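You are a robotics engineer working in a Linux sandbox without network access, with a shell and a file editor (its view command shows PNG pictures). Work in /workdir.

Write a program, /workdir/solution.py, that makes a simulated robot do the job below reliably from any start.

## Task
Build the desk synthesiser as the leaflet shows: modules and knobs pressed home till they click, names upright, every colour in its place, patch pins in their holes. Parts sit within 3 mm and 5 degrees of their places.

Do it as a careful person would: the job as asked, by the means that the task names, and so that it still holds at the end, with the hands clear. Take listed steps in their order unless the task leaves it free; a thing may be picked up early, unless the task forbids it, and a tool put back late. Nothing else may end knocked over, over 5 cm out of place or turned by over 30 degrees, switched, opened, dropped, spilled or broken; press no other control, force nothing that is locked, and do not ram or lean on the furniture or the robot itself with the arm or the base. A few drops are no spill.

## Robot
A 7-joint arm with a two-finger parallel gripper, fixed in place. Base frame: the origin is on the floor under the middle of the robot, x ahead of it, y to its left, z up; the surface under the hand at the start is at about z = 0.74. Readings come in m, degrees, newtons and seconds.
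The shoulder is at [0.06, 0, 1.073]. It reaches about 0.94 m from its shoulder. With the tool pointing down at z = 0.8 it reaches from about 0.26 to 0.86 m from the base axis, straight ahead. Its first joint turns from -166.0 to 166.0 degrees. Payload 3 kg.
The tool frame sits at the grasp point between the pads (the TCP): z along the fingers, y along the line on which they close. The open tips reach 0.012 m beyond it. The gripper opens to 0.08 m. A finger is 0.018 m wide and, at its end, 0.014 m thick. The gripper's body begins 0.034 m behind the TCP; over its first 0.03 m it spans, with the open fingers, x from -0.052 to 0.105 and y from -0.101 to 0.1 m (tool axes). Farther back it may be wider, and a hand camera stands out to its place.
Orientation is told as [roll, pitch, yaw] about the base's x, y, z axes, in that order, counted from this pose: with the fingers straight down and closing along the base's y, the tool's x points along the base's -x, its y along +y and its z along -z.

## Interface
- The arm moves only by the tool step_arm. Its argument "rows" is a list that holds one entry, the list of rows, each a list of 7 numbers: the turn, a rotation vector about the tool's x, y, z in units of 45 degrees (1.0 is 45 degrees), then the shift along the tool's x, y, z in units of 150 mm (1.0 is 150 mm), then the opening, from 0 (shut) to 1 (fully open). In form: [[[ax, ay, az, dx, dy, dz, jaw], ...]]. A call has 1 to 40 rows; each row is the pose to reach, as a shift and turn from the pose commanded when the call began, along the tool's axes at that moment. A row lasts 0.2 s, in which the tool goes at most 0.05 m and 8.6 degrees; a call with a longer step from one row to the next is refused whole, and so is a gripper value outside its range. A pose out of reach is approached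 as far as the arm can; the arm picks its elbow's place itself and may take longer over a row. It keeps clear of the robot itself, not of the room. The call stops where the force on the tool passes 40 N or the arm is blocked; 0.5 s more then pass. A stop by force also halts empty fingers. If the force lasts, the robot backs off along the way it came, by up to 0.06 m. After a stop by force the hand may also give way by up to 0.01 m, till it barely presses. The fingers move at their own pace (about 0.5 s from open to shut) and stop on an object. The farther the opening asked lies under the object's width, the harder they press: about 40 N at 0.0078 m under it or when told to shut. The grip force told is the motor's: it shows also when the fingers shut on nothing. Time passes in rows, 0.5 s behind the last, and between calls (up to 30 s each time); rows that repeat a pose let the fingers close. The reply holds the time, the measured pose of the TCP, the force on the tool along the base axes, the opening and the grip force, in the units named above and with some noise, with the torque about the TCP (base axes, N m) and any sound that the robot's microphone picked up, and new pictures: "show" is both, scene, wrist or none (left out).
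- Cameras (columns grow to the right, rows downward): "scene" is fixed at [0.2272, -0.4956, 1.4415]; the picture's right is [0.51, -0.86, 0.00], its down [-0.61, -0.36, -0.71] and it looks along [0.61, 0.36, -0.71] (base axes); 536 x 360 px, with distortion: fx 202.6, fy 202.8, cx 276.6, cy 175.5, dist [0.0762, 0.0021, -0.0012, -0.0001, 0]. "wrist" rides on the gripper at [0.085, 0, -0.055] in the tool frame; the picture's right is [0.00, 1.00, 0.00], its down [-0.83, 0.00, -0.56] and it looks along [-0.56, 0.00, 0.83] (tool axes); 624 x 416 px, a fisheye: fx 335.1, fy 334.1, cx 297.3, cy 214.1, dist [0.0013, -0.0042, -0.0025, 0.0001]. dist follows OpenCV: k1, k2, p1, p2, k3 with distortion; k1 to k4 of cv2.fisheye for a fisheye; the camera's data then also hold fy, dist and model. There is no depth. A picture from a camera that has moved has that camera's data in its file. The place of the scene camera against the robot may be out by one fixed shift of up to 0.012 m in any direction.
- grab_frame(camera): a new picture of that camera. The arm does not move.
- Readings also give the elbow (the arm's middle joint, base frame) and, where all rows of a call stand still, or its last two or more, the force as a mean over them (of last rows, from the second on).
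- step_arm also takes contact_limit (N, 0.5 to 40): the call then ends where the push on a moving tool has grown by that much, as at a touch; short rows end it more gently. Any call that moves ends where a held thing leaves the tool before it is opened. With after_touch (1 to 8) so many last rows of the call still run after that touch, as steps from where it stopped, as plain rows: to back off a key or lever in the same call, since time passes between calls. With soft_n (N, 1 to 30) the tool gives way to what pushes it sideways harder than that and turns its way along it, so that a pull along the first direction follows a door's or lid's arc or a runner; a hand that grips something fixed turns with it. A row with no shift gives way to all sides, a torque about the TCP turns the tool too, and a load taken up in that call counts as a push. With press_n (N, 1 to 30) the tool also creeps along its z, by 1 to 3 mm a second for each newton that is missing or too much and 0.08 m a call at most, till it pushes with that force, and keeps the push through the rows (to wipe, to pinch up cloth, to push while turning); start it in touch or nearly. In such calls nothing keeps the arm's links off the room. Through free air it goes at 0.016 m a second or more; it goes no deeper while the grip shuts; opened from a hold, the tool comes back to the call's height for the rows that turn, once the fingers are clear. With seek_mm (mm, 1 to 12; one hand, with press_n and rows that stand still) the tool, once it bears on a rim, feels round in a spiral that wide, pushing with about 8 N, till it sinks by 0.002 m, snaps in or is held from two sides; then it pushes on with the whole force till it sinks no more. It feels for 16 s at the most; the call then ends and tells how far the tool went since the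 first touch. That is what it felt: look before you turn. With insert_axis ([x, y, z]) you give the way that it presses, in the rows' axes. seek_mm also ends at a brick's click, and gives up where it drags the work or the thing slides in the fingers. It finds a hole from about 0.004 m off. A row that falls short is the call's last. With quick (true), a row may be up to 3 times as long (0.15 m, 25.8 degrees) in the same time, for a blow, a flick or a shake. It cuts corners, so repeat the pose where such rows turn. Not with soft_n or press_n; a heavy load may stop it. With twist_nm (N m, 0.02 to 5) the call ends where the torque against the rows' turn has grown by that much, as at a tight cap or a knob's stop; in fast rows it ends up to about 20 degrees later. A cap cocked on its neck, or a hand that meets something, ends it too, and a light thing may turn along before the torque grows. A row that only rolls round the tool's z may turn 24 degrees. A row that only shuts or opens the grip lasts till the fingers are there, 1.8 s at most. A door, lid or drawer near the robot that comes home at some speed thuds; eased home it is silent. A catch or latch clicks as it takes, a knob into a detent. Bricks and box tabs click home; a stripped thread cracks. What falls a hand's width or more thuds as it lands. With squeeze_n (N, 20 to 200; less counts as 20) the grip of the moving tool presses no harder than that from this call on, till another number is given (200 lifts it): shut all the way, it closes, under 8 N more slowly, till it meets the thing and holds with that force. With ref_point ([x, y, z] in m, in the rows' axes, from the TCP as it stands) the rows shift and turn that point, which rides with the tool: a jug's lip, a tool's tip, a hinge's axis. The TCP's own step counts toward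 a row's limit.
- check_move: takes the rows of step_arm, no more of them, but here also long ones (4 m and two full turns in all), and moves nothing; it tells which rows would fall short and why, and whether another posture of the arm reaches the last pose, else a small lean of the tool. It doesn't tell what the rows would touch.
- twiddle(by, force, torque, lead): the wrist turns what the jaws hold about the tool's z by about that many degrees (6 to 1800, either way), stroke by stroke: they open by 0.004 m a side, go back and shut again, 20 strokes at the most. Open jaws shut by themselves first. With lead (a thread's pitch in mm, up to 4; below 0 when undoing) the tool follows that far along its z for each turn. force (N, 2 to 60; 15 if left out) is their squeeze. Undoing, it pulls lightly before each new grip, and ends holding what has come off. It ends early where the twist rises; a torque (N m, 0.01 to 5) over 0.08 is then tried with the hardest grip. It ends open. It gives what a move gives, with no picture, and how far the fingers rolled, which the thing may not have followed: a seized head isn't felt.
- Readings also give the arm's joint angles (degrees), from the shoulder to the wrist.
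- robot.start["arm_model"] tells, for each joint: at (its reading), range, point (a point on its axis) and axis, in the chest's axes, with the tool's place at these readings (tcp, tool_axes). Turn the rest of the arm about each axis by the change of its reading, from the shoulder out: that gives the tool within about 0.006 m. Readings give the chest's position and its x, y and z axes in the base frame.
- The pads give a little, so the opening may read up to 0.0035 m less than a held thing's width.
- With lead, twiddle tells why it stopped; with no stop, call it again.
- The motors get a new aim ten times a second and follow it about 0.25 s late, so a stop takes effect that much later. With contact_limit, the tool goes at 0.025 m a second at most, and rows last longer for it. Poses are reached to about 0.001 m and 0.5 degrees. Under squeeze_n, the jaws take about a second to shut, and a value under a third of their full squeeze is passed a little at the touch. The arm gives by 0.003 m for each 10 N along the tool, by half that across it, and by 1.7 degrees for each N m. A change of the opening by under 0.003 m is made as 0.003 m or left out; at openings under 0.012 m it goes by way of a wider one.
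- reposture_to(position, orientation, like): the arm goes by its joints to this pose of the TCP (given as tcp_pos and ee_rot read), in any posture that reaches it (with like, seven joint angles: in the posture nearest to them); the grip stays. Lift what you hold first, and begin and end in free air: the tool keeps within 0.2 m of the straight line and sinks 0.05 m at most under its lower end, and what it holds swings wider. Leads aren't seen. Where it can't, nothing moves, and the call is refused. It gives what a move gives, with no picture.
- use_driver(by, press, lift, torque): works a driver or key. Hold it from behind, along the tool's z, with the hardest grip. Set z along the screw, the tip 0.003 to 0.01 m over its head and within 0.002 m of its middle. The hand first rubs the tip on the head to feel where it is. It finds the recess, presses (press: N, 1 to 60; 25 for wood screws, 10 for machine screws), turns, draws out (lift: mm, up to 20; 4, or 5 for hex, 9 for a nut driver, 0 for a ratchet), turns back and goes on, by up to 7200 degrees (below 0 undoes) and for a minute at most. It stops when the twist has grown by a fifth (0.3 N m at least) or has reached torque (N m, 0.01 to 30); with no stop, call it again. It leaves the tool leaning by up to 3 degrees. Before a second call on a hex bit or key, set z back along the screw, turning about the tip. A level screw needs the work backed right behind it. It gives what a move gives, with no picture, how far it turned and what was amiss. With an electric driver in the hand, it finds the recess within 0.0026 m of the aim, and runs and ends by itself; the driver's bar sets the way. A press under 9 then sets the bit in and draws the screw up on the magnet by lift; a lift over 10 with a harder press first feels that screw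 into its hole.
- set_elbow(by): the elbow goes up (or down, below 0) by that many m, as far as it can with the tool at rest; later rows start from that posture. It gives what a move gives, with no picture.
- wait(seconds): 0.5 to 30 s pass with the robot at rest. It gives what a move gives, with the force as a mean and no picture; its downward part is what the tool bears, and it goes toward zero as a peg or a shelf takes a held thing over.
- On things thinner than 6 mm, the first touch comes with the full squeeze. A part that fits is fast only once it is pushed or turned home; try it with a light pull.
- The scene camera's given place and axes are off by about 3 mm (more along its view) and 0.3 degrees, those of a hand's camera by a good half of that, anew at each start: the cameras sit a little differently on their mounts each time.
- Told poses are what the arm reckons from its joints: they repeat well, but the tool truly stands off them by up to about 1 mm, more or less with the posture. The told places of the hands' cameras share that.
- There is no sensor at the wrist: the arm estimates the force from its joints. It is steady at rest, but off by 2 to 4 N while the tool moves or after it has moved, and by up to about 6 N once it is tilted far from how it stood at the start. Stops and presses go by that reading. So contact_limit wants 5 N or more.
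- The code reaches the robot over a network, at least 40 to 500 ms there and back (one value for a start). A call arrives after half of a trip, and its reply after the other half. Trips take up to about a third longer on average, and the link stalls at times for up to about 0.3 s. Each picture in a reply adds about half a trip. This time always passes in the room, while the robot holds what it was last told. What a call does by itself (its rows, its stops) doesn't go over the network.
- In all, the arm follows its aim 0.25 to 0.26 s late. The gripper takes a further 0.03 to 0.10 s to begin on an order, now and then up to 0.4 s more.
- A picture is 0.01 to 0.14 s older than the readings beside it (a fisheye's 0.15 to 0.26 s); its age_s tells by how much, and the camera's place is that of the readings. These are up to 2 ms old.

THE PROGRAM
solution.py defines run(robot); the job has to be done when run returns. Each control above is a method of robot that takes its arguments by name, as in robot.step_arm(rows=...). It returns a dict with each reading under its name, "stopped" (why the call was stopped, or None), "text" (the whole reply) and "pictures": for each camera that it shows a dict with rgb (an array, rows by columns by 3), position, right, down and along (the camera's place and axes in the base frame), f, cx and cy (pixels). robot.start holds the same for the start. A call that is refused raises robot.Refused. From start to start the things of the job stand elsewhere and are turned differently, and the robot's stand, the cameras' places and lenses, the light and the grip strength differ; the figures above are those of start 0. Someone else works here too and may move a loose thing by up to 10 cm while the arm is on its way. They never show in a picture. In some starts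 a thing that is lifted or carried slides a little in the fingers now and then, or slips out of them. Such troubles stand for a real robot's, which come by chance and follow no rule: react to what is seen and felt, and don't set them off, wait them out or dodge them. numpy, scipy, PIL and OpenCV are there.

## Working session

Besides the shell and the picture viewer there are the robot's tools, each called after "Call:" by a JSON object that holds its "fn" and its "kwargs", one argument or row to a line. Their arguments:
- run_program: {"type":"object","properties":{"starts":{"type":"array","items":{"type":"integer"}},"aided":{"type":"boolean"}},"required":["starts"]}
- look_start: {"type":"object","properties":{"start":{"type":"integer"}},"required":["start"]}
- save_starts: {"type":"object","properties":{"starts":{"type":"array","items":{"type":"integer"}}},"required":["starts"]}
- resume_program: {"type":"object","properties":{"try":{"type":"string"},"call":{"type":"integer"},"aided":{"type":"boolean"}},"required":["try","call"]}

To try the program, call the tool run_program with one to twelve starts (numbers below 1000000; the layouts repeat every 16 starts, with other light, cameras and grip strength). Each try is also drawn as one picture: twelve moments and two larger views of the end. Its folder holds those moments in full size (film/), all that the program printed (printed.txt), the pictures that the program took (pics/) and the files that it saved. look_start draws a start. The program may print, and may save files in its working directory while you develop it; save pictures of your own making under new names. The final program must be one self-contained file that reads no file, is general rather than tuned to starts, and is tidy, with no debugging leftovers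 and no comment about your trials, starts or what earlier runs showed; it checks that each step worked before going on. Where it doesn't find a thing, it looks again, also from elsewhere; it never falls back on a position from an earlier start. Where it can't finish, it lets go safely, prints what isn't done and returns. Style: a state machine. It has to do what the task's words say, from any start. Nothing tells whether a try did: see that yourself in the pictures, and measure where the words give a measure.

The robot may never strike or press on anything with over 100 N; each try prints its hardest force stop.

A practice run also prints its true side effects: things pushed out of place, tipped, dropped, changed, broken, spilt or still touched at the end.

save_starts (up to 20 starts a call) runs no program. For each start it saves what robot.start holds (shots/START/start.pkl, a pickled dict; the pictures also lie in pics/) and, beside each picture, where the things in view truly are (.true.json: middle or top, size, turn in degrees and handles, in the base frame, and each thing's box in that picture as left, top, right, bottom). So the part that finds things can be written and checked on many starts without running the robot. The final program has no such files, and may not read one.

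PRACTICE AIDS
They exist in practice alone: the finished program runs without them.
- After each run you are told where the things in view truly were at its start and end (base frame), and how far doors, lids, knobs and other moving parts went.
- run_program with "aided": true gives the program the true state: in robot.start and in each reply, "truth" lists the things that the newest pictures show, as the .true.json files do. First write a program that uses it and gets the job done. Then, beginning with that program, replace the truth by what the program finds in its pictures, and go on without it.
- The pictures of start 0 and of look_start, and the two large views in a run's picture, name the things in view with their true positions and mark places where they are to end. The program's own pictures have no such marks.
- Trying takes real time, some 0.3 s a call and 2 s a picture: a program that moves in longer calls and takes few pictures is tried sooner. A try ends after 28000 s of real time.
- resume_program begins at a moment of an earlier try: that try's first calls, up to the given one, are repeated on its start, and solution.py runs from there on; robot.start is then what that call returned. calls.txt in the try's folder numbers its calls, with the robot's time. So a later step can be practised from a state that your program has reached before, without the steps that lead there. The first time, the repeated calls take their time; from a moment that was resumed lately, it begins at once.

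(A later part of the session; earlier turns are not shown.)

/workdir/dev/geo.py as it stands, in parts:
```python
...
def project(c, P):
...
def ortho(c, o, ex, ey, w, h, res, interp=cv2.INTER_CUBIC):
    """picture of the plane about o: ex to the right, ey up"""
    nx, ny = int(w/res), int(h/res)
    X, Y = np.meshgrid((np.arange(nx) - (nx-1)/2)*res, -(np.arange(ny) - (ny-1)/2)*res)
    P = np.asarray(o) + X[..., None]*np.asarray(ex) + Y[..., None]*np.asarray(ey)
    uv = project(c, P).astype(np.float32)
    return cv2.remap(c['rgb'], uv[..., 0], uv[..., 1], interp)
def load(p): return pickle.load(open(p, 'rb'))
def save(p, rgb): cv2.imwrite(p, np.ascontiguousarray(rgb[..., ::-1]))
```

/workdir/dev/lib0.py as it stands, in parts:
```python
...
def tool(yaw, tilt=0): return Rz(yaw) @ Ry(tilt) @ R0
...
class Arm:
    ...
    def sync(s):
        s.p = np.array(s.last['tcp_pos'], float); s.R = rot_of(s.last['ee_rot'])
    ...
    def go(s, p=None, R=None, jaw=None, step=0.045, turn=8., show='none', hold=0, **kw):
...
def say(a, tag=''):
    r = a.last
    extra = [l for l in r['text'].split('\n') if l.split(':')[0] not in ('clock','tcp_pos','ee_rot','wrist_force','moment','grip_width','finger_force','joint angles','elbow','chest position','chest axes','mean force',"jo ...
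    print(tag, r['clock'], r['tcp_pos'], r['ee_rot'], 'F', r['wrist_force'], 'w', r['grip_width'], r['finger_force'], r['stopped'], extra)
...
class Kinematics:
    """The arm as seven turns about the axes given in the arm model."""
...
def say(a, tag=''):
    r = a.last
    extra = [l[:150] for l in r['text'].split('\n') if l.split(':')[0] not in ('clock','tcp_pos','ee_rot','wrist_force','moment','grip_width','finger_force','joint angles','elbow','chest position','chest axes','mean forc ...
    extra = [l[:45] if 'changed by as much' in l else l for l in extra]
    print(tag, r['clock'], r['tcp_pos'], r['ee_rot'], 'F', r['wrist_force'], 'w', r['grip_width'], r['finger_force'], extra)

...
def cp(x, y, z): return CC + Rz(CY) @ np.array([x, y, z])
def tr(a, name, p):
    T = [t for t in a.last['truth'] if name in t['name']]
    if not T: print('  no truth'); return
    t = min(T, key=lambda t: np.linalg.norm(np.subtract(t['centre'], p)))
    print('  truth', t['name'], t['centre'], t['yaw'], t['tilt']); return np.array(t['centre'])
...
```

Call:
{"fn": "resume_program", "kwargs": {
  "try": "011_start15",
  "call": 54,
  "aided": true
}}

```text
start 15: the program ran to its end; ended at 166 s after 37 calls; force stops 3, the hardest at 44 N; side effects: none; picture: runs/012_start15/film.png
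truly, at the start (base frame, m): synthesiser case middle [0.64, -0.135, 0.762], turned -90.0 degrees; patch pin middle [0.743, -0.24, 0.746], turned -33.0 degrees; patch pin middle [0.626, -0.513, 0.754], turned -165.0 degrees; patch pin middle [0.648, -0.437, 0.752], turned 162.0 degrees; patch pin middle [0.751, -0.31, 0.746], turned -127.0 degrees; patch pin middle [0.774, -0.498, 0.756], turned 97.0 degrees; patch pin middle [0.831, -0.32, 0.746], turned 36.0 degrees; oscillator module middle [0.69, 0.195, 0.769], turned -90.0 degrees; filter module middle [0.54, 0.12, 0.769], turned -90.0 degrees; envelope module middle [0.69, 0.27, 0.769], turned -90.0 degrees; echo module middle [0.54, 0.27, 0.769], turned -90.0 degrees; output module middle [0.69, 0.12, 0.769], turned -90.0 degrees; round knob middle [0.574, -0.373, 0.754], turned -132.0 degrees; round knob middle [0.56, -0.435, 0.754], turned 0.0 degrees; round knob middle [0.503, -0.456, 0.754], turned -80.0 degrees; round knob middle [0.459, -0.301, 0.748], turned 29.0 degrees
truly, at the end (base frame, m): synthesiser case middle [0.64, -0.135, 0.762], turned -90.0 degrees; patch pin middle [0.743, -0.24, 0.746], turned -33.0 degrees; patch pin middle [0.626, -0.513, 0.754], turned -165.0 degrees; patch pin middle [0.648, -0.437, 0.752], turned 162.0 degrees; patch pin middle [0.618, -0.245, 0.783], turned 73.0 degrees; patch pin middle [0.774, -0.498, 0.756], turned 97.0 degrees; patch pin middle [0.831, -0.32, 0.746], turned 36.0 degrees; oscillator module middle [0.69, 0.195, 0.769], turned -90.0 degrees; filter module middle [0.64, -0.039, 0.777], turned -90.0 degrees; envelope module middle [0.69, 0.27, 0.769], turned -90.0 degrees; echo module middle [0.54, 0.27, 0.769], turned -90.0 degrees; output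 module middle [0.69, 0.12, 0.769], turned -90.0 degrees; round knob middle [0.574, -0.373, 0.754], turned -132.0 degrees; round knob middle [0.56, -0.435, 0.754], turned 0.0 degrees; round knob middle [0.503, -0.456, 0.754], turned -80.0 degrees; round knob middle [0.674, -0.039, 0.793], turned 61.0 degrees
hardest at 40 N']
push 136.8 [0.6173, -0.2443, 0.8119] [-0.1, 0.0, 0.0] F [-3.5, 1.7, 11.4] w 0.0 28.8 ['stops so far: 1, the hardest at 40 N']
push 138.1 [0.6173, -0.2443, 0.8119] [-0.2, -0.1, 0.0] F [-4.2, 1.2, 15.1] w 0.0 28.5 ['stops so far: 1, the hardest at 40 N']
push 139.4 [0.6173, -0.2443, 0.8118] [-0.2, -0.3, 0.0] F [-5.0, 3.2, 20.9] w 0.0 28.7 ['stops so far: 1, the hardest at 40 N']
push 140.7 [0.6173, -0.2443, 0.8118] [-0.2, -0.3, 0.0] F [-6.9, 4.1, 25.4] w 0.0 28.8 ['stops so far: 1, the hardest at 40 N']
push 142.0 [0.6173, -0.2443, 0.8118] [-0.2, -0.4, 0.0] F [-9.5, 5.2, 31.4] w 0.0 28.8 ['stops so far: 1, the hardest at 40 N']
push 143.3 [0.6173, -0.2443, 0.8118] [-0.2, -0.4, 0.0] F [-10.8, 5.9, 35.5] w 0.0 28.7 ['stops so far: 1, the hardest at 40 N']
push 144.5 [0.6186, -0.245, 0.8122] [-0.2, -0.4, 0.1] F [-0.6, 1.5, 7.1] w 0.0 0.6 ['stops so far: 2, the hardest at 44 N', 'stopped in row 3: the force on the tool passed its limit at 44 N (the readings are from after the stop); the commanded pose is now the measured one']
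  truth patch pin [0.618, -0.245, 0.783] 73.0 0
touch 154.2 [0.6742, -0.0402, 0.8134] [0.0, 0.0, -0.2] F [-2.7, 1.4, 2.7] w 0.0 27.4 ['stops so far: 2, the hardest at 44 N', 'stopped in row 16: the force on the tool chan']
push 155.5 [0.6742, -0.0402, 0.8134] [0.0, -0.1, -0.2] F [-4.3, 1.5, 6.7] w 0.0 27.9 ['stops so far: 2, the hardest at 44 N']
push 156.8 [0.6743, -0.0402, 0.8133] [0.0, -0.1, -0.2] F [-7.1, 1.7, 12.9] w 0.0 28.1 ['stops so far: 2, the hardest at 44 N']
push 158.1 [0.6744, -0.0402, 0.8133] [0.0, -0.1, -0.2] F [-9.0, 1.6, 17.1] w 0.0 27.8 ['stops so far: 2, the hardest at 44 N']
push 159.4 [0.6743, -0.0402, 0.8133] [-0.1, -0.2, -0.2] F [-10.1, 0.5, 22.6] w 0.0 27.5 ['stops so far: 2, the hardest at 44 N']
push 160.8 [0.6744, -0.0402, 0.8133] [-0.1, -0.2, -0.2] F [-11.9, 0.5, 26.8] w 0.0 27.4 ['stops so far: 2, the hardest at 44 N']
push 162.1 [0.6745, -0.0402, 0.8132] [-0.1, -0.3, -0.2] F [-14.5, 0.7, 33.0] w 0.0 27.7 ['stops so far: 2, the hardest at 44 N']
push 163.4 [0.6745, -0.0402, 0.8132] [-0.1, -0.4, -0.2] F [-14.3, 1.9, 36.4] w 0.0 27.3 ['stops so far: 2, the hardest at 44 N']
push 164.4 [0.6755, -0.0403, 0.8133] [-0.1, -0.3, -0.2] F [-3.1, 1.4, 6.2] w 0.0 0.1 ['stops so far: 3, the hardest at 44 N', 'stopped in row 2: the force on the tool passed its limit at 44 N (the readings are from after the stop); the commanded pose is now the measured one']
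  truth round knob [0.674, -0.039, 0.793] 61.0 0
```

```bash
cd /workdir && head -16 runs/012_start15/printed.txt | cut -c1-260; ls runs/012_start15; cat runs/012_start15/calls.txt | sed -n 54,70p
```

```text
ptouch 108.8 [0.6068, -0.2446, 0.7952] [0.1, -40.0, 0.0] F [-1.3, 3.8, 1.3] w 0.0106 36.8 ['stops so far: 1, the hardest at 40 N', 'stopped in row 20: the force on the tool passed its limit at 40 N (the readings are from after the stop); the commanded pose is 
ppush 110.3 [0.6068, -0.2446, 0.7951] [0.1, -40.1, 0.1] F [-3.1, 4.7, 8.1] w 0.0106 37.1 ['stops so far: 1, the hardest at 40 N']
push 111.7 [0.6067, -0.2446, 0.7951] [0.1, -40.2, 0.1] F [-4.0, 5.5, 12.5] w 0.0106 37.3 ['stops so far: 1, the hardest at 40 N']
push 113.0 [0.6067, -0.2446, 0.7951] [0.0, -40.2, 0.1] F [-4.5, 5.7, 14.6] w 0.0106 37.0 ['stops so far: 1, the hardest at 40 N']
push 114.3 [0.6067, -0.2446, 0.7951] [0.0, -40.3, 0.1] F [-5.3, 6.3, 19.1] w 0.0106 37.0 ['stops so far: 1, the hardest at 40 N']
push 115.6 [0.6067, -0.2446, 0.7951] [0.0, -40.4, 0.1] F [-5.8, 6.6, 21.3] w 0.0106 37.4 ['stops so far: 1, the hardest at 40 N']
push 116.9 [0.6067, -0.2446, 0.7951] [0.0, -40.4, 0.1] F [-6.7, 7.2, 25.8] w 0.0106 36.9 ['stops so far: 1, the hardest at 40 N']
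push 118.2 [0.6067, -0.2446, 0.7951] [0.0, -40.6, 0.2] F [-5.5, 5.4, 27.3] w 0.0106 36.9 ['stops so far: 1, the hardest at 40 N']
  truth patch pin [0.617, -0.245, 0.784] 71.0 1
  truth patch pin [0.618, -0.245, 0.783] 71.0 0
touch 134.2 [0.6171, -0.2443, 0.8119] [-0.1, 0.1, 0.0] F [-0.9, 0.3, 1.6] w 0.0 28.8 ['stops so far: 1, the hardest at 40 N', 'stopped in row 19: the force on the tool chan']
push 135.5 [0.617, -0.2442, 0.8119] [-0.1, 0.0, 0.0] F [-2.3, 1.1, 7.4] w 0.0 28.9 ['stops so far: 1, the hardest at 40 N']
push 136.8 [0.6173, -0.2443, 0.8119] [-0.1, 0.0, 0.0] F [-3.5, 1.7, 11.4] w 0.0 28.8 ['stops so far: 1, the hardest at 40 N']
push 138.1 [0.6173, -0.2443, 0.8119] [-0.2, -0.1, 0.0] F [-4.2, 1.2, 15.1] w 0.0 28.5 ['stops so far: 1, the hardest at 40 N']
push 139.4 [0.6173, -0.2443, 0.8118] [-0.2, -0.3, 0.0] F [-5.0, 3.2, 20.9] w 0.0 28.7 ['stops so far: 1, the hardest at 40 N']
push 140.7 [0.6173, -0.2443, 0.8118] [-0.2, -0.3, 0.0] F [-6.9, 4.1, 25.4] w 0.0 28.8 ['stops so far: 1, the hardest at 40 N']
calls.txt
film
film.png
pics
pin.pkl
printed.txt
solution.py
54 104.1 s step_arm
55 108.8 s step_arm
56 110.3 s step_arm
57 111.7 s step_arm
58 113.0 s step_arm
59 114.3 s step_arm
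60 115.6 s step_arm
61 116.9 s step_arm
62 118.2 s step_arm
63 119.1 s step_arm
64 121.7 s step_arm
65 123.2 s step_arm
66 126.8 s reposture_to
67 128.5 s step_arm
68 129.6 s step_arm
69 134.2 s step_arm
70 135.5 s step_arm
```

```bash
cd /workdir && sed -i 's/extra = \[l\[:45\] if .changed by as much. in l else l for l in extra\]/extra = [l[:45] for l in extra if "stops so far" not in l]/' dev/lib0.py && cat dev/lib0.py > solution.py && cat >> solution.py <<'EOF'

def run(robot):
    a = Arm(robot); a.K = Kinematics(robot.start); a.jaw = 0
    k = cp(-.141 + .0455, -.034, 0) + [0.0005, 0.0008, 0]
    R = tool(0); a.go(k + 0.86 * Z, R); a.go(k + 0.816 * Z, hold=2)
    for z in np.arange(0.814, 0.7935, -0.0015):
        a.go(k + z * Z, hold=2); say(a, 'z%.4f' % z)
        if a.last['stopped']: break
    a.go(show='wrist'); tr(a, 'knob', a.p)
    for z in np.arange(0.801, 0.815, 0.0025):
        a.go(k + z * Z, hold=2); say(a, 'pull%.4f' % z)
        if a.last['stopped']: break
    a.go(show='wrist'); tr(a, 'knob', a.p); tr(a, 'filter', a.p)
EOF
```

```text
(no output)
```

Call:
{"fn": "resume_program", "kwargs": {
  "try": "010_start15",
  "call": 18,
  "aided": true
}}

```text
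start 15: the program ran to its end; ended at 65 s after 24 calls; force stops 0; side effects: skiff knob3 is still touched; picture: runs/013_start15/film.png
truly, at the start (base frame, m): synthesiser case middle [0.64, -0.135, 0.762], turned -90.0 degrees; patch pin middle [0.743, -0.24, 0.746], turned -33.0 degrees; patch pin middle [0.626, -0.513, 0.754], turned -165.0 degrees; patch pin middle [0.648, -0.437, 0.752], turned 162.0 degrees; patch pin middle [0.751, -0.31, 0.746], turned -127.0 degrees; patch pin middle [0.774, -0.498, 0.756], turned 97.0 degrees; patch pin middle [0.831, -0.32, 0.746], turned 36.0 degrees; oscillator module middle [0.69, 0.195, 0.769], turned -90.0 degrees; filter module middle [0.54, 0.12, 0.769], turned -90.0 degrees; envelope module middle [0.69, 0.27, 0.769], turned -90.0 degrees; echo module middle [0.54, 0.27, 0.769], turned -90.0 degrees; output module middle [0.69, 0.12, 0.769], turned -90.0 degrees; round knob middle [0.574, -0.373, 0.754], turned -132.0 degrees; round knob middle [0.56, -0.435, 0.754], turned 0.0 degrees; round knob middle [0.503, -0.456, 0.754], turned -80.0 degrees; round knob middle [0.459, -0.301, 0.748], turned 29.0 degrees
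truly, at the end (base frame, m): synthesiser case middle [0.64, -0.135, 0.762], turned -90.0 degrees; patch pin middle [0.626, -0.513, 0.754], turned -165.0 degrees; patch pin middle [0.648, -0.437, 0.752], turned 162.0 degrees; patch pin middle [0.774, -0.498, 0.756], turned 97.0 degrees; patch pin middle [0.831, -0.32, 0.746], turned 36.0 degrees; oscillator module middle [0.69, 0.195, 0.769], turned -90.0 degrees; filter module middle [0.64, -0.039, 0.788], turned -90.0 degrees; envelope module middle [0.69, 0.27, 0.769], turned -90.0 degrees; echo module middle [0.54, 0.27, 0.769], turned -90.0 degrees; output module middle [0.69, 0.12, 0.769], turned -90.0 degrees; round knob middle [0.574, -0.373, 0.754], turned -132.0 degrees; round knob middle [0.56, -0.435, 0.754], turned 0.0 degrees; round knob middle [0.503, -0.456, 0.754], turned -80.0 degrees; round knob middle [0.607, -0.039, 0.804], turned 61.0 degrees; round knob middle [0.491, -0.421, 0.754], turned 73.0 degrees; round knob middle [0.621, -0.569, 0.748], turned 106.0 degrees
z0.8140 38.2 [0.6069, -0.0387, 0.8143] [-0.3, -0.1, -0.3] F [-1.2, 1.7, 0.7] w 0.0148 37.1 []
z0.8125 39.5 [0.6071, -0.0389, 0.8125] [-0.2, -0.1, -0.3] F [-0.5, 1.7, 0.8] w 0.0148 36.8 []
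z0.8110 40.8 [0.6072, -0.0389, 0.8114] [-0.2, -0.1, -0.3] F [-0.5, 2.0, 1.0] w 0.0148 37.3 []
z0.8095 42.1 [0.6071, -0.0389, 0.8113] [-0.3, -0.1, -0.3] F [-2.1, 2.2, 5.2] w 0.0148 37.0 []
z0.8080 43.5 [0.6068, -0.0389, 0.8079] [-0.2, -0.1, -0.3] F [-0.4, 1.7, -1.0] w 0.0148 37.2 []
z0.8065 44.8 [0.6069, -0.039, 0.8065] [-0.2, -0.1, -0.3] F [-0.7, 2.0, -0.2] w 0.0148 36.7 []
z0.8050 46.1 [0.6069, -0.0391, 0.8054] [-0.2, -0.1, -0.3] F [0.2, 1.9, -0.7] w 0.0148 36.5 []
z0.8035 47.4 [0.6069, -0.0391, 0.8036] [-0.2, -0.1, -0.3] F [0.6, 1.5, 0.3] w 0.0148 36.5 []
z0.8020 48.7 [0.607, -0.039, 0.8027] [-0.2, -0.1, -0.3] F [1.1, 2.3, 2.1] w 0.0148 36.7 []
z0.8005 50.0 [0.607, -0.039, 0.8026] [-0.3, -0.1, -0.3] F [-0.4, 2.4, 5.6] w 0.0148 37.3 []
z0.7990 51.3 [0.607, -0.039, 0.8026] [-0.3, -0.1, -0.3] F [-1.4, 2.5, 8.0] w 0.0148 37.0 []
z0.7975 52.6 [0.607, -0.039, 0.8025] [-0.3, -0.1, -0.2] F [-3.2, 2.7, 12.6] w 0.0148 37.0 []
z0.7960 53.9 [0.607, -0.039, 0.8024] [-0.3, -0.1, -0.2] F [-4.2, 2.6, 15.0] w 0.0148 37.0 []
z0.7945 55.3 [0.6064, -0.0392, 0.8016] [-0.3, -0.2, -0.2] F [-6.6, 2.3, 18.8] w 0.0148 37.2 ['heard: snap']
  truth round knob [0.606, -0.039, 0.793] 59.0 0
pull0.8010 57.6 [0.6064, -0.0392, 0.8016] [-0.4, -0.2, -0.3] F [0.0, 1.5, 4.6] w 0.0148 37.4 []
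pull0.8035 58.9 [0.6063, -0.0392, 0.8016] [-0.2, -0.2, -0.3] F [1.5, 1.9, -4.0] w 0.0148 37.3 []
pull0.8060 60.2 [0.6064, -0.0392, 0.8025] [-0.1, -0.1, -0.3] F [0.7, 1.7, -8.5] w 0.0148 37.0 []
pull0.8085 61.5 [0.6068, -0.0396, 0.8051] [-0.1, -0.2, -0.3] F [0.9, 0.5, -9.5] w 0.0148 36.7 []
pull0.8110 62.8 [0.607, -0.0399, 0.8068] [0.0, -0.1, -0.3] F [0.3, -0.5, -9.6] w 0.0148 36.9 []
pull0.8135 64.1 [0.607, -0.0391, 0.813] [-0.3, 0.0, -0.3] F [-0.7, 0.1, 0.0] w 0.0148 37.6 ['heard: pop']
  truth round knob [0.607, -0.039, 0.804] 61.0 1
  truth filter module [0.64, -0.039, 0.788] -90.0 1
```

```bash
cd /workdir
cat >> dev/lib0.py <<'EOF'
def seek(a, tag, n=3, **kw):
    a.last = a.r.step_arm(rows=[[[0, 0, 0, 0, 0, 0, a.jaw]] * n], show='none', **kw); a.sync()
    r = a.last; print(tag, r['clock'], r['tcp_pos'], r['ee_rot'], r['wrist_force'], r['stopped'], [l for l in r['text'].split('\n') if l.split(':')[0] not in ('clock','tcp_pos','ee_rot','wrist_force','moment','grip_width','finger_force','joint angles','elbow','chest position','chest axes','mean force',"joints allow a turn about the tool's z of")])
EOF
cat dev/lib0.py > solution.py && cat >> solution.py <<'EOF'

def run(robot):
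    a = Arm(robot); a.K = Kinematics(robot.start); a.jaw = 0
    k = np.array([0.6064, -0.0392, 0]); R = tool(0); a.go(k + 0.86 * Z, R)
    for off in ([0, 0], [0.0012, 0], [0, 0.002], [-0.002, 0], [0.003, 0], [-0.0025, -0.0025]):
        o = np.r_[off, 0]
        a.go(k + o + 0.815 * Z, R, hold=1)
        seek(a, str(off), press_n=10, seek_mm=5)
        a.go(a.p + 0.02 * Z, hold=1, step=0.01); say(a, '  up')
    a.go(show='wrist'); tr(a, 'knob', a.p); tr(a, 'filter', a.p)
    a.go(k + 0.815 * Z, R, hold=1)
    seek(a, 'home', press_n=28, seek_mm=5)
EOF
```

```text
(no output)
```

Call:
{"fn": "resume_program", "kwargs": {
  "try": "010_start15",
  "call": 18,
  "aided": true
}}

```text
start 15: the program ran to its end; ended at 111 s after 22 calls; force stops 0; side effects: skiff knob3 is still touched; picture: runs/014_start15/film.png
truly, at the start (base frame, m): synthesiser case middle [0.64, -0.135, 0.762], turned -90.0 degrees; patch pin middle [0.743, -0.24, 0.746], turned -33.0 degrees; patch pin middle [0.626, -0.513, 0.754], turned -165.0 degrees; patch pin middle [0.648, -0.437, 0.752], turned 162.0 degrees; patch pin middle [0.751, -0.31, 0.746], turned -127.0 degrees; patch pin middle [0.774, -0.498, 0.756], turned 97.0 degrees; patch pin middle [0.831, -0.32, 0.746], turned 36.0 degrees; oscillator module middle [0.69, 0.195, 0.769], turned -90.0 degrees; filter module middle [0.54, 0.12, 0.769], turned -90.0 degrees; envelope module middle [0.69, 0.27, 0.769], turned -90.0 degrees; echo module middle [0.54, 0.27, 0.769], turned -90.0 degrees; output module middle [0.69, 0.12, 0.769], turned -90.0 degrees; round knob middle [0.574, -0.373, 0.754], turned -132.0 degrees; round knob middle [0.56, -0.435, 0.754], turned 0.0 degrees; round knob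 middle [0.503, -0.456, 0.754], turned -80.0 degrees; round knob middle [0.459, -0.301, 0.748], turned 29.0 degrees
truly, at the end (base frame, m): synthesiser case middle [0.637, -0.135, 0.762], turned -89.0 degrees; patch pin middle [0.626, -0.513, 0.754], turned -165.0 degrees; patch pin middle [0.648, -0.437, 0.752], turned 162.0 degrees; patch pin middle [0.774, -0.498, 0.756], turned 97.0 degrees; patch pin middle [0.831, -0.32, 0.746], turned 36.0 degrees; oscillator module middle [0.69, 0.195, 0.769], turned -90.0 degrees; filter module middle [0.635, -0.039, 0.777], turned -89.0 degrees; envelope module middle [0.69, 0.27, 0.769], turned -90.0 degrees; echo module middle [0.54, 0.27, 0.769], turned -90.0 degrees; output module middle [0.69, 0.12, 0.769], turned -90.0 degrees; round knob middle [0.574, -0.373, 0.754], turned -132.0 degrees; round knob middle [0.56, -0.435, 0.754], turned 0.0 degrees; round knob middle [0.503, -0.456, 0.754], turned -80.0 degrees; round knob middle [0.601, -0.04, 0.793], turned 68.0 degrees; round knob middle [0.491, -0.421, 0.754], turned 73.0 degrees; round knob middle [0.621, -0.569, 0.748], turned 106.0 degrees
 bears again, or is held from two sides; the commanded pose is now the measured one ['the tool went since the first touch: [-0.0004, 0.0005, -0.009]', 'stopped in row 3: it sank and bears again, or is held from two sides; the commanded pose is now the measured one']
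  up 50.9 [0.6073, -0.0389, 0.8219] [0.1, -0.5, -0.1] F [-0.8, 1.2, -1.0] w 0.0148 36.9 []
[0, 0.002] 59.0 [0.6074, -0.0388, 0.8021] [-0.1, -0.2, 0.0] [-2.5, 1.8, 5.5] stopped in row 3: it sank and bears again, or is held from two sides; the commanded pose is now the measured one ['the tool went since the first touch: [0.001, -0.0012, -0.0098]', 'stopped in row 3: it sank and bears again, or is held from two sides; the commanded pose is now the measured one']
  up 60.5 [0.607, -0.0387, 0.8217] [-0.1, -0.1, 0.0] F [-0.3, 0.5, 0.8] w 0.0144 36.5 []
[-0.002, 0] 68.2 [0.6068, -0.0387, 0.8023] [0.2, -0.2, 0.1] [-0.9, 0.8, 1.5] stopped in row 3: it sank and bears again, or is held from two sides; the commanded pose is now the measured one ['the tool went since the first touch: [0.0023, 0.0006, -0.0097]', 'stopped in row 3: it sank and bears again, or is held from two sides; the commanded pose is now the measured one']
  up 69.7 [0.607, -0.0388, 0.8216] [0.2, -0.2, 0.0] F [0.1, 1.5, 0.6] w 0.0144 37.1 []
[0.003, 0] 76.5 [0.6072, -0.0392, 0.8005] [-0.1, -0.4, 0.2] [-0.7, 1.1, 2.1] stopped in row 3: it sank and bears again, or is held from two sides; the commanded pose is now the measured one ['the tool went since the first touch: [-0.0027, 0.0006, -0.0107]', 'heard: snap', 'stopped in row 3: it sank and bears again, or is held from two sides; the commanded pose is now the measured one']
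  up 78.1 [0.6072, -0.0388, 0.8198] [-0.1, -0.2, 0.1] F [-2.1, 1.3, -0.1] w 0.0144 37.0 ['heard: pop']
[-0.0025, -0.0025] 97.4 [0.6022, -0.0393, 0.8012] [-0.7, 0.8, 2.7] [0.4, -3.9, 10.4] None ['the tool went since the first touch: [-0.0027, 0.001, -0.0004]']
  up 98.9 [0.601, -0.0387, 0.8159] [-0.9, 1.0, 2.6] F [0.8, -1.0, -2.3] w 0.0144 37.3 []
  truth round knob [0.6, -0.039, 0.808] 71.0 1
  truth filter module [0.635, -0.038, 0.793] -89.0 1
home 111.3 [0.602, -0.0404, 0.8005] [0.5, -1.5, -0.8] [-2.3, 2.6, 4.1] stopped in row 3: it sank and bears again, or is held from two sides; the commanded pose is now the measured one ['the tool went since the first touch: [-0.001, -0.001, -0.0012]', 'heard: snap', 'stopped in row 3: it sank and bears again, or is held from two sides; the commanded pose is now the measured one']
```

```bash
cd /workdir && sed -i "s/r\['wrist_force'\], r\['stopped'\], \[l for/r['wrist_force'], [l[:70] for/" dev/lib0.py && cat dev/lib0.py > solution.py && cat >> solution.py <<'EOF'

def run(robot):
    a = Arm(robot); a.K = Kinematics(robot.start); a.jaw = 0
    p0 = a.p + [0.0007, 0, 0]; R = a.R; print(p0)
    for off in ([0, 0], [0.001, 0], [-0.001, 0], [0, 0.0015], [0.002, 0], [-0.002, 0], [0, -0.0025]):
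        o = np.r_[off, 0]
        a.go(p0 + o, R, hold=1)
        a.go(p0 + o - 0.010 * Z, step=0.001, contact_limit=6, hold=1); say(a, 'plain' + str(off))
        a.sync(); a.go(np.r_[a.p[:2], p0[2]], step=0.005)
    for off in ([0, 0], [0.002, 0], [-0.002, 0], [0, 0.003]):
        o = np.r_[off, 0]
        a.go(p0 + o, R, hold=1)
        seek(a, str(off), press_n=8, seek_mm=5, insert_axis=[float(x) for x in -R.T @ Z])
        a.go(np.r_[a.p[:2], p0[2]], step=0.005)
    a.go(p0, R, show='wrist', hold=2); tr(a, 'pin', a.p)
EOF
```

```text
(no output)
```

Call:
{"fn": "resume_program", "kwargs": {
  "try": "011_start15",
  "call": 54,
  "aided": true
}}

```text
start 15: the program ran to its end; ended at 179 s after 34 calls; force stops 0; side effects: skiff pin3 is still touched; picture: runs/015_start15/film.png
truly, at the start (base frame, m): synthesiser case middle [0.64, -0.135, 0.762], turned -90.0 degrees; patch pin middle [0.743, -0.24, 0.746], turned -33.0 degrees; patch pin middle [0.626, -0.513, 0.754], turned -165.0 degrees; patch pin middle [0.648, -0.437, 0.752], turned 162.0 degrees; patch pin middle [0.751, -0.31, 0.746], turned -127.0 degrees; patch pin middle [0.774, -0.498, 0.756], turned 97.0 degrees; patch pin middle [0.831, -0.32, 0.746], turned 36.0 degrees; oscillator module middle [0.69, 0.195, 0.769], turned -90.0 degrees; filter module middle [0.54, 0.12, 0.769], turned -90.0 degrees; envelope module middle [0.69, 0.27, 0.769], turned -90.0 degrees; echo module middle [0.54, 0.27, 0.769], turned -90.0 degrees; output module middle [0.69, 0.12, 0.769], turned -90.0 degrees; round knob middle [0.574, -0.373, 0.754], turned -132.0 degrees; round knob middle [0.56, -0.435, 0.754], turned 0.0 degrees; round knob middle [0.503, -0.456, 0.754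], turned -80.0 degrees; round knob middle [0.459, -0.301, 0.748], turned 29.0 degrees
truly, at the end (base frame, m): synthesiser case middle [0.64, -0.135, 0.762], turned -90.0 degrees; patch pin middle [0.626, -0.513, 0.754], turned -165.0 degrees; patch pin middle [0.648, -0.437, 0.752], turned 162.0 degrees; patch pin middle [0.618, -0.245, 0.801], turned 73.0 degrees; patch pin middle [0.774, -0.498, 0.756], turned 97.0 degrees; oscillator module middle [0.69, 0.195, 0.769], turned -90.0 degrees; filter module middle [0.64, -0.039, 0.777], turned -90.0 degrees; envelope module middle [0.69, 0.27, 0.769], turned -90.0 degrees; echo module middle [0.54, 0.27, 0.769], turned -90.0 degrees; output module middle [0.69, 0.12, 0.769], turned -90.0 degrees; round knob middle [0.574, -0.373, 0.754], turned -132.0 degrees; round knob middle [0.56, -0.435, 0.754], turned 0.0 degrees; round knob middle [0.503, -0.456, 0.754], turned -80.0 degrees; round knob middle [0.674, -0.039, 0.793], turned 61.0 degrees; round knob middle [0.491, -0.421, 0.754], turned 73.0 degrees; round knob middle [0.621, -0.569, 0.748], turned 106.0 degrees
[ 0.6072 -0.2445  0.8118]
plain[0, 0] 108.5 [0.6073, -0.2446, 0.8018] [0.1, -40.0, 0.0] F [-1.5, 2.4, 0.7] w 0.0106 36.7 []
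plain[0.001, 0] 114.0 [0.6076, -0.2445, 0.802] [0.1, -40.0, 0.0] F [-1.5, 2.5, 2.0] w 0.0106 36.9 []
plain[-0.001, 0] 119.3 [0.6072, -0.2442, 0.802] [0.0, -40.1, 0.1] F [1.2, 0.0, 2.8] w 0.0106 37.4 []
plain[0, 0.0015] 124.2 [0.6058, -0.2433, 0.8072] [0.2, -40.0, 0.0] F [-2.0, 3.6, 0.7] w 0.0106 36.8 ['stopped in row 10: the force on the tool chan']
plain[0.002, 0] 129.2 [0.6083, -0.2445, 0.8049] [0.1, -39.9, 0.0] F [-4.2, 0.5, 0.1] w 0.0106 37.3 ['stopped in row 11: the force on the tool chan']
plain[-0.002, 0] 134.5 [0.6071, -0.2443, 0.8022] [0.0, -40.1, 0.2] F [0.7, -0.2, 1.6] w 0.0106 36.5 []
plain[0, -0.0025] 139.8 [0.6072, -0.246, 0.8014] [0.9, -39.9, -0.3] F [-0.5, 4.5, 0.9] w 0.0106 36.6 []
[0, 0] 149.2 [0.6064, -0.2448, 0.7951] [-0.4, -40.6, 0.9] [-5.6, 3.3, 7.1] ['the tool went since the first touch: [-0.0008, 0.0009, 0.0001]', 'stopped in row 3: it sank and bears again, or is held from two sides; ']
[0.002, 0] 157.1 [0.607, -0.2446, 0.7951] [-0.1, -40.2, -0.1] [-2.5, 4.5, 0.8] ['the tool went since the first touch: [-0.0027, 0.0005, -0.012]', 'stopped in row 3: it sank and bears again, or is held from two sides; ']
[-0.002, 0] 166.5 [0.6071, -0.2454, 0.7951] [0.2, -40.0, -1.1] [-1.3, 2.9, -0.4] ['the tool went since the first touch: [0.0011, -0.001, 0.0001]', 'stopped in row 3: it sank and bears again, or is held from two sides; ']
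[0, 0.003] 176.2 [0.6062, -0.2455, 0.7951] [0.1, -40.4, 0.1] [-3.2, 4.7, 1.7] ['the tool went since the first touch: [-0.0013, -0.0039, -0.0121]', 'stopped in row 3: it sank and bears again, or is held from two sides; ']
  truth patch pin [0.618, -0.245, 0.801] 73.0 2
```

```bash
cd /workdir
mkdir -p src && cd dev && python -c "
from geo import *
C=load('cc005.pkl')
ex,ey=np.array([0,-1.,0]),np.array([1.,0,0])
a=ortho(C['cal1'],[0.6391,-0.1354-0.115,0.78],ex,ey,0.15,0.15,0.0003)
ims=[a]
for i,(x,y) in enumerate([(0.69,0.12),(0.69,0.195),(0.54,0.12),(0.54,0.27),(0.69,0.27)]):
    best=min([n for n in C if n.startswith('mod')],key=lambda n:np.linalg.norm(project(C[n],[x,y,.774])-[300,190])+1000*abs(np.linalg.norm(C[n]['position']-[x,y,.774])))
    ims.append(ortho(C[best],[x,y,0.774],ex,ey,0.06,0.15,0.0003))
save('../v/a.png',np.hstack(ims))
"
```

```text
(no output)
```

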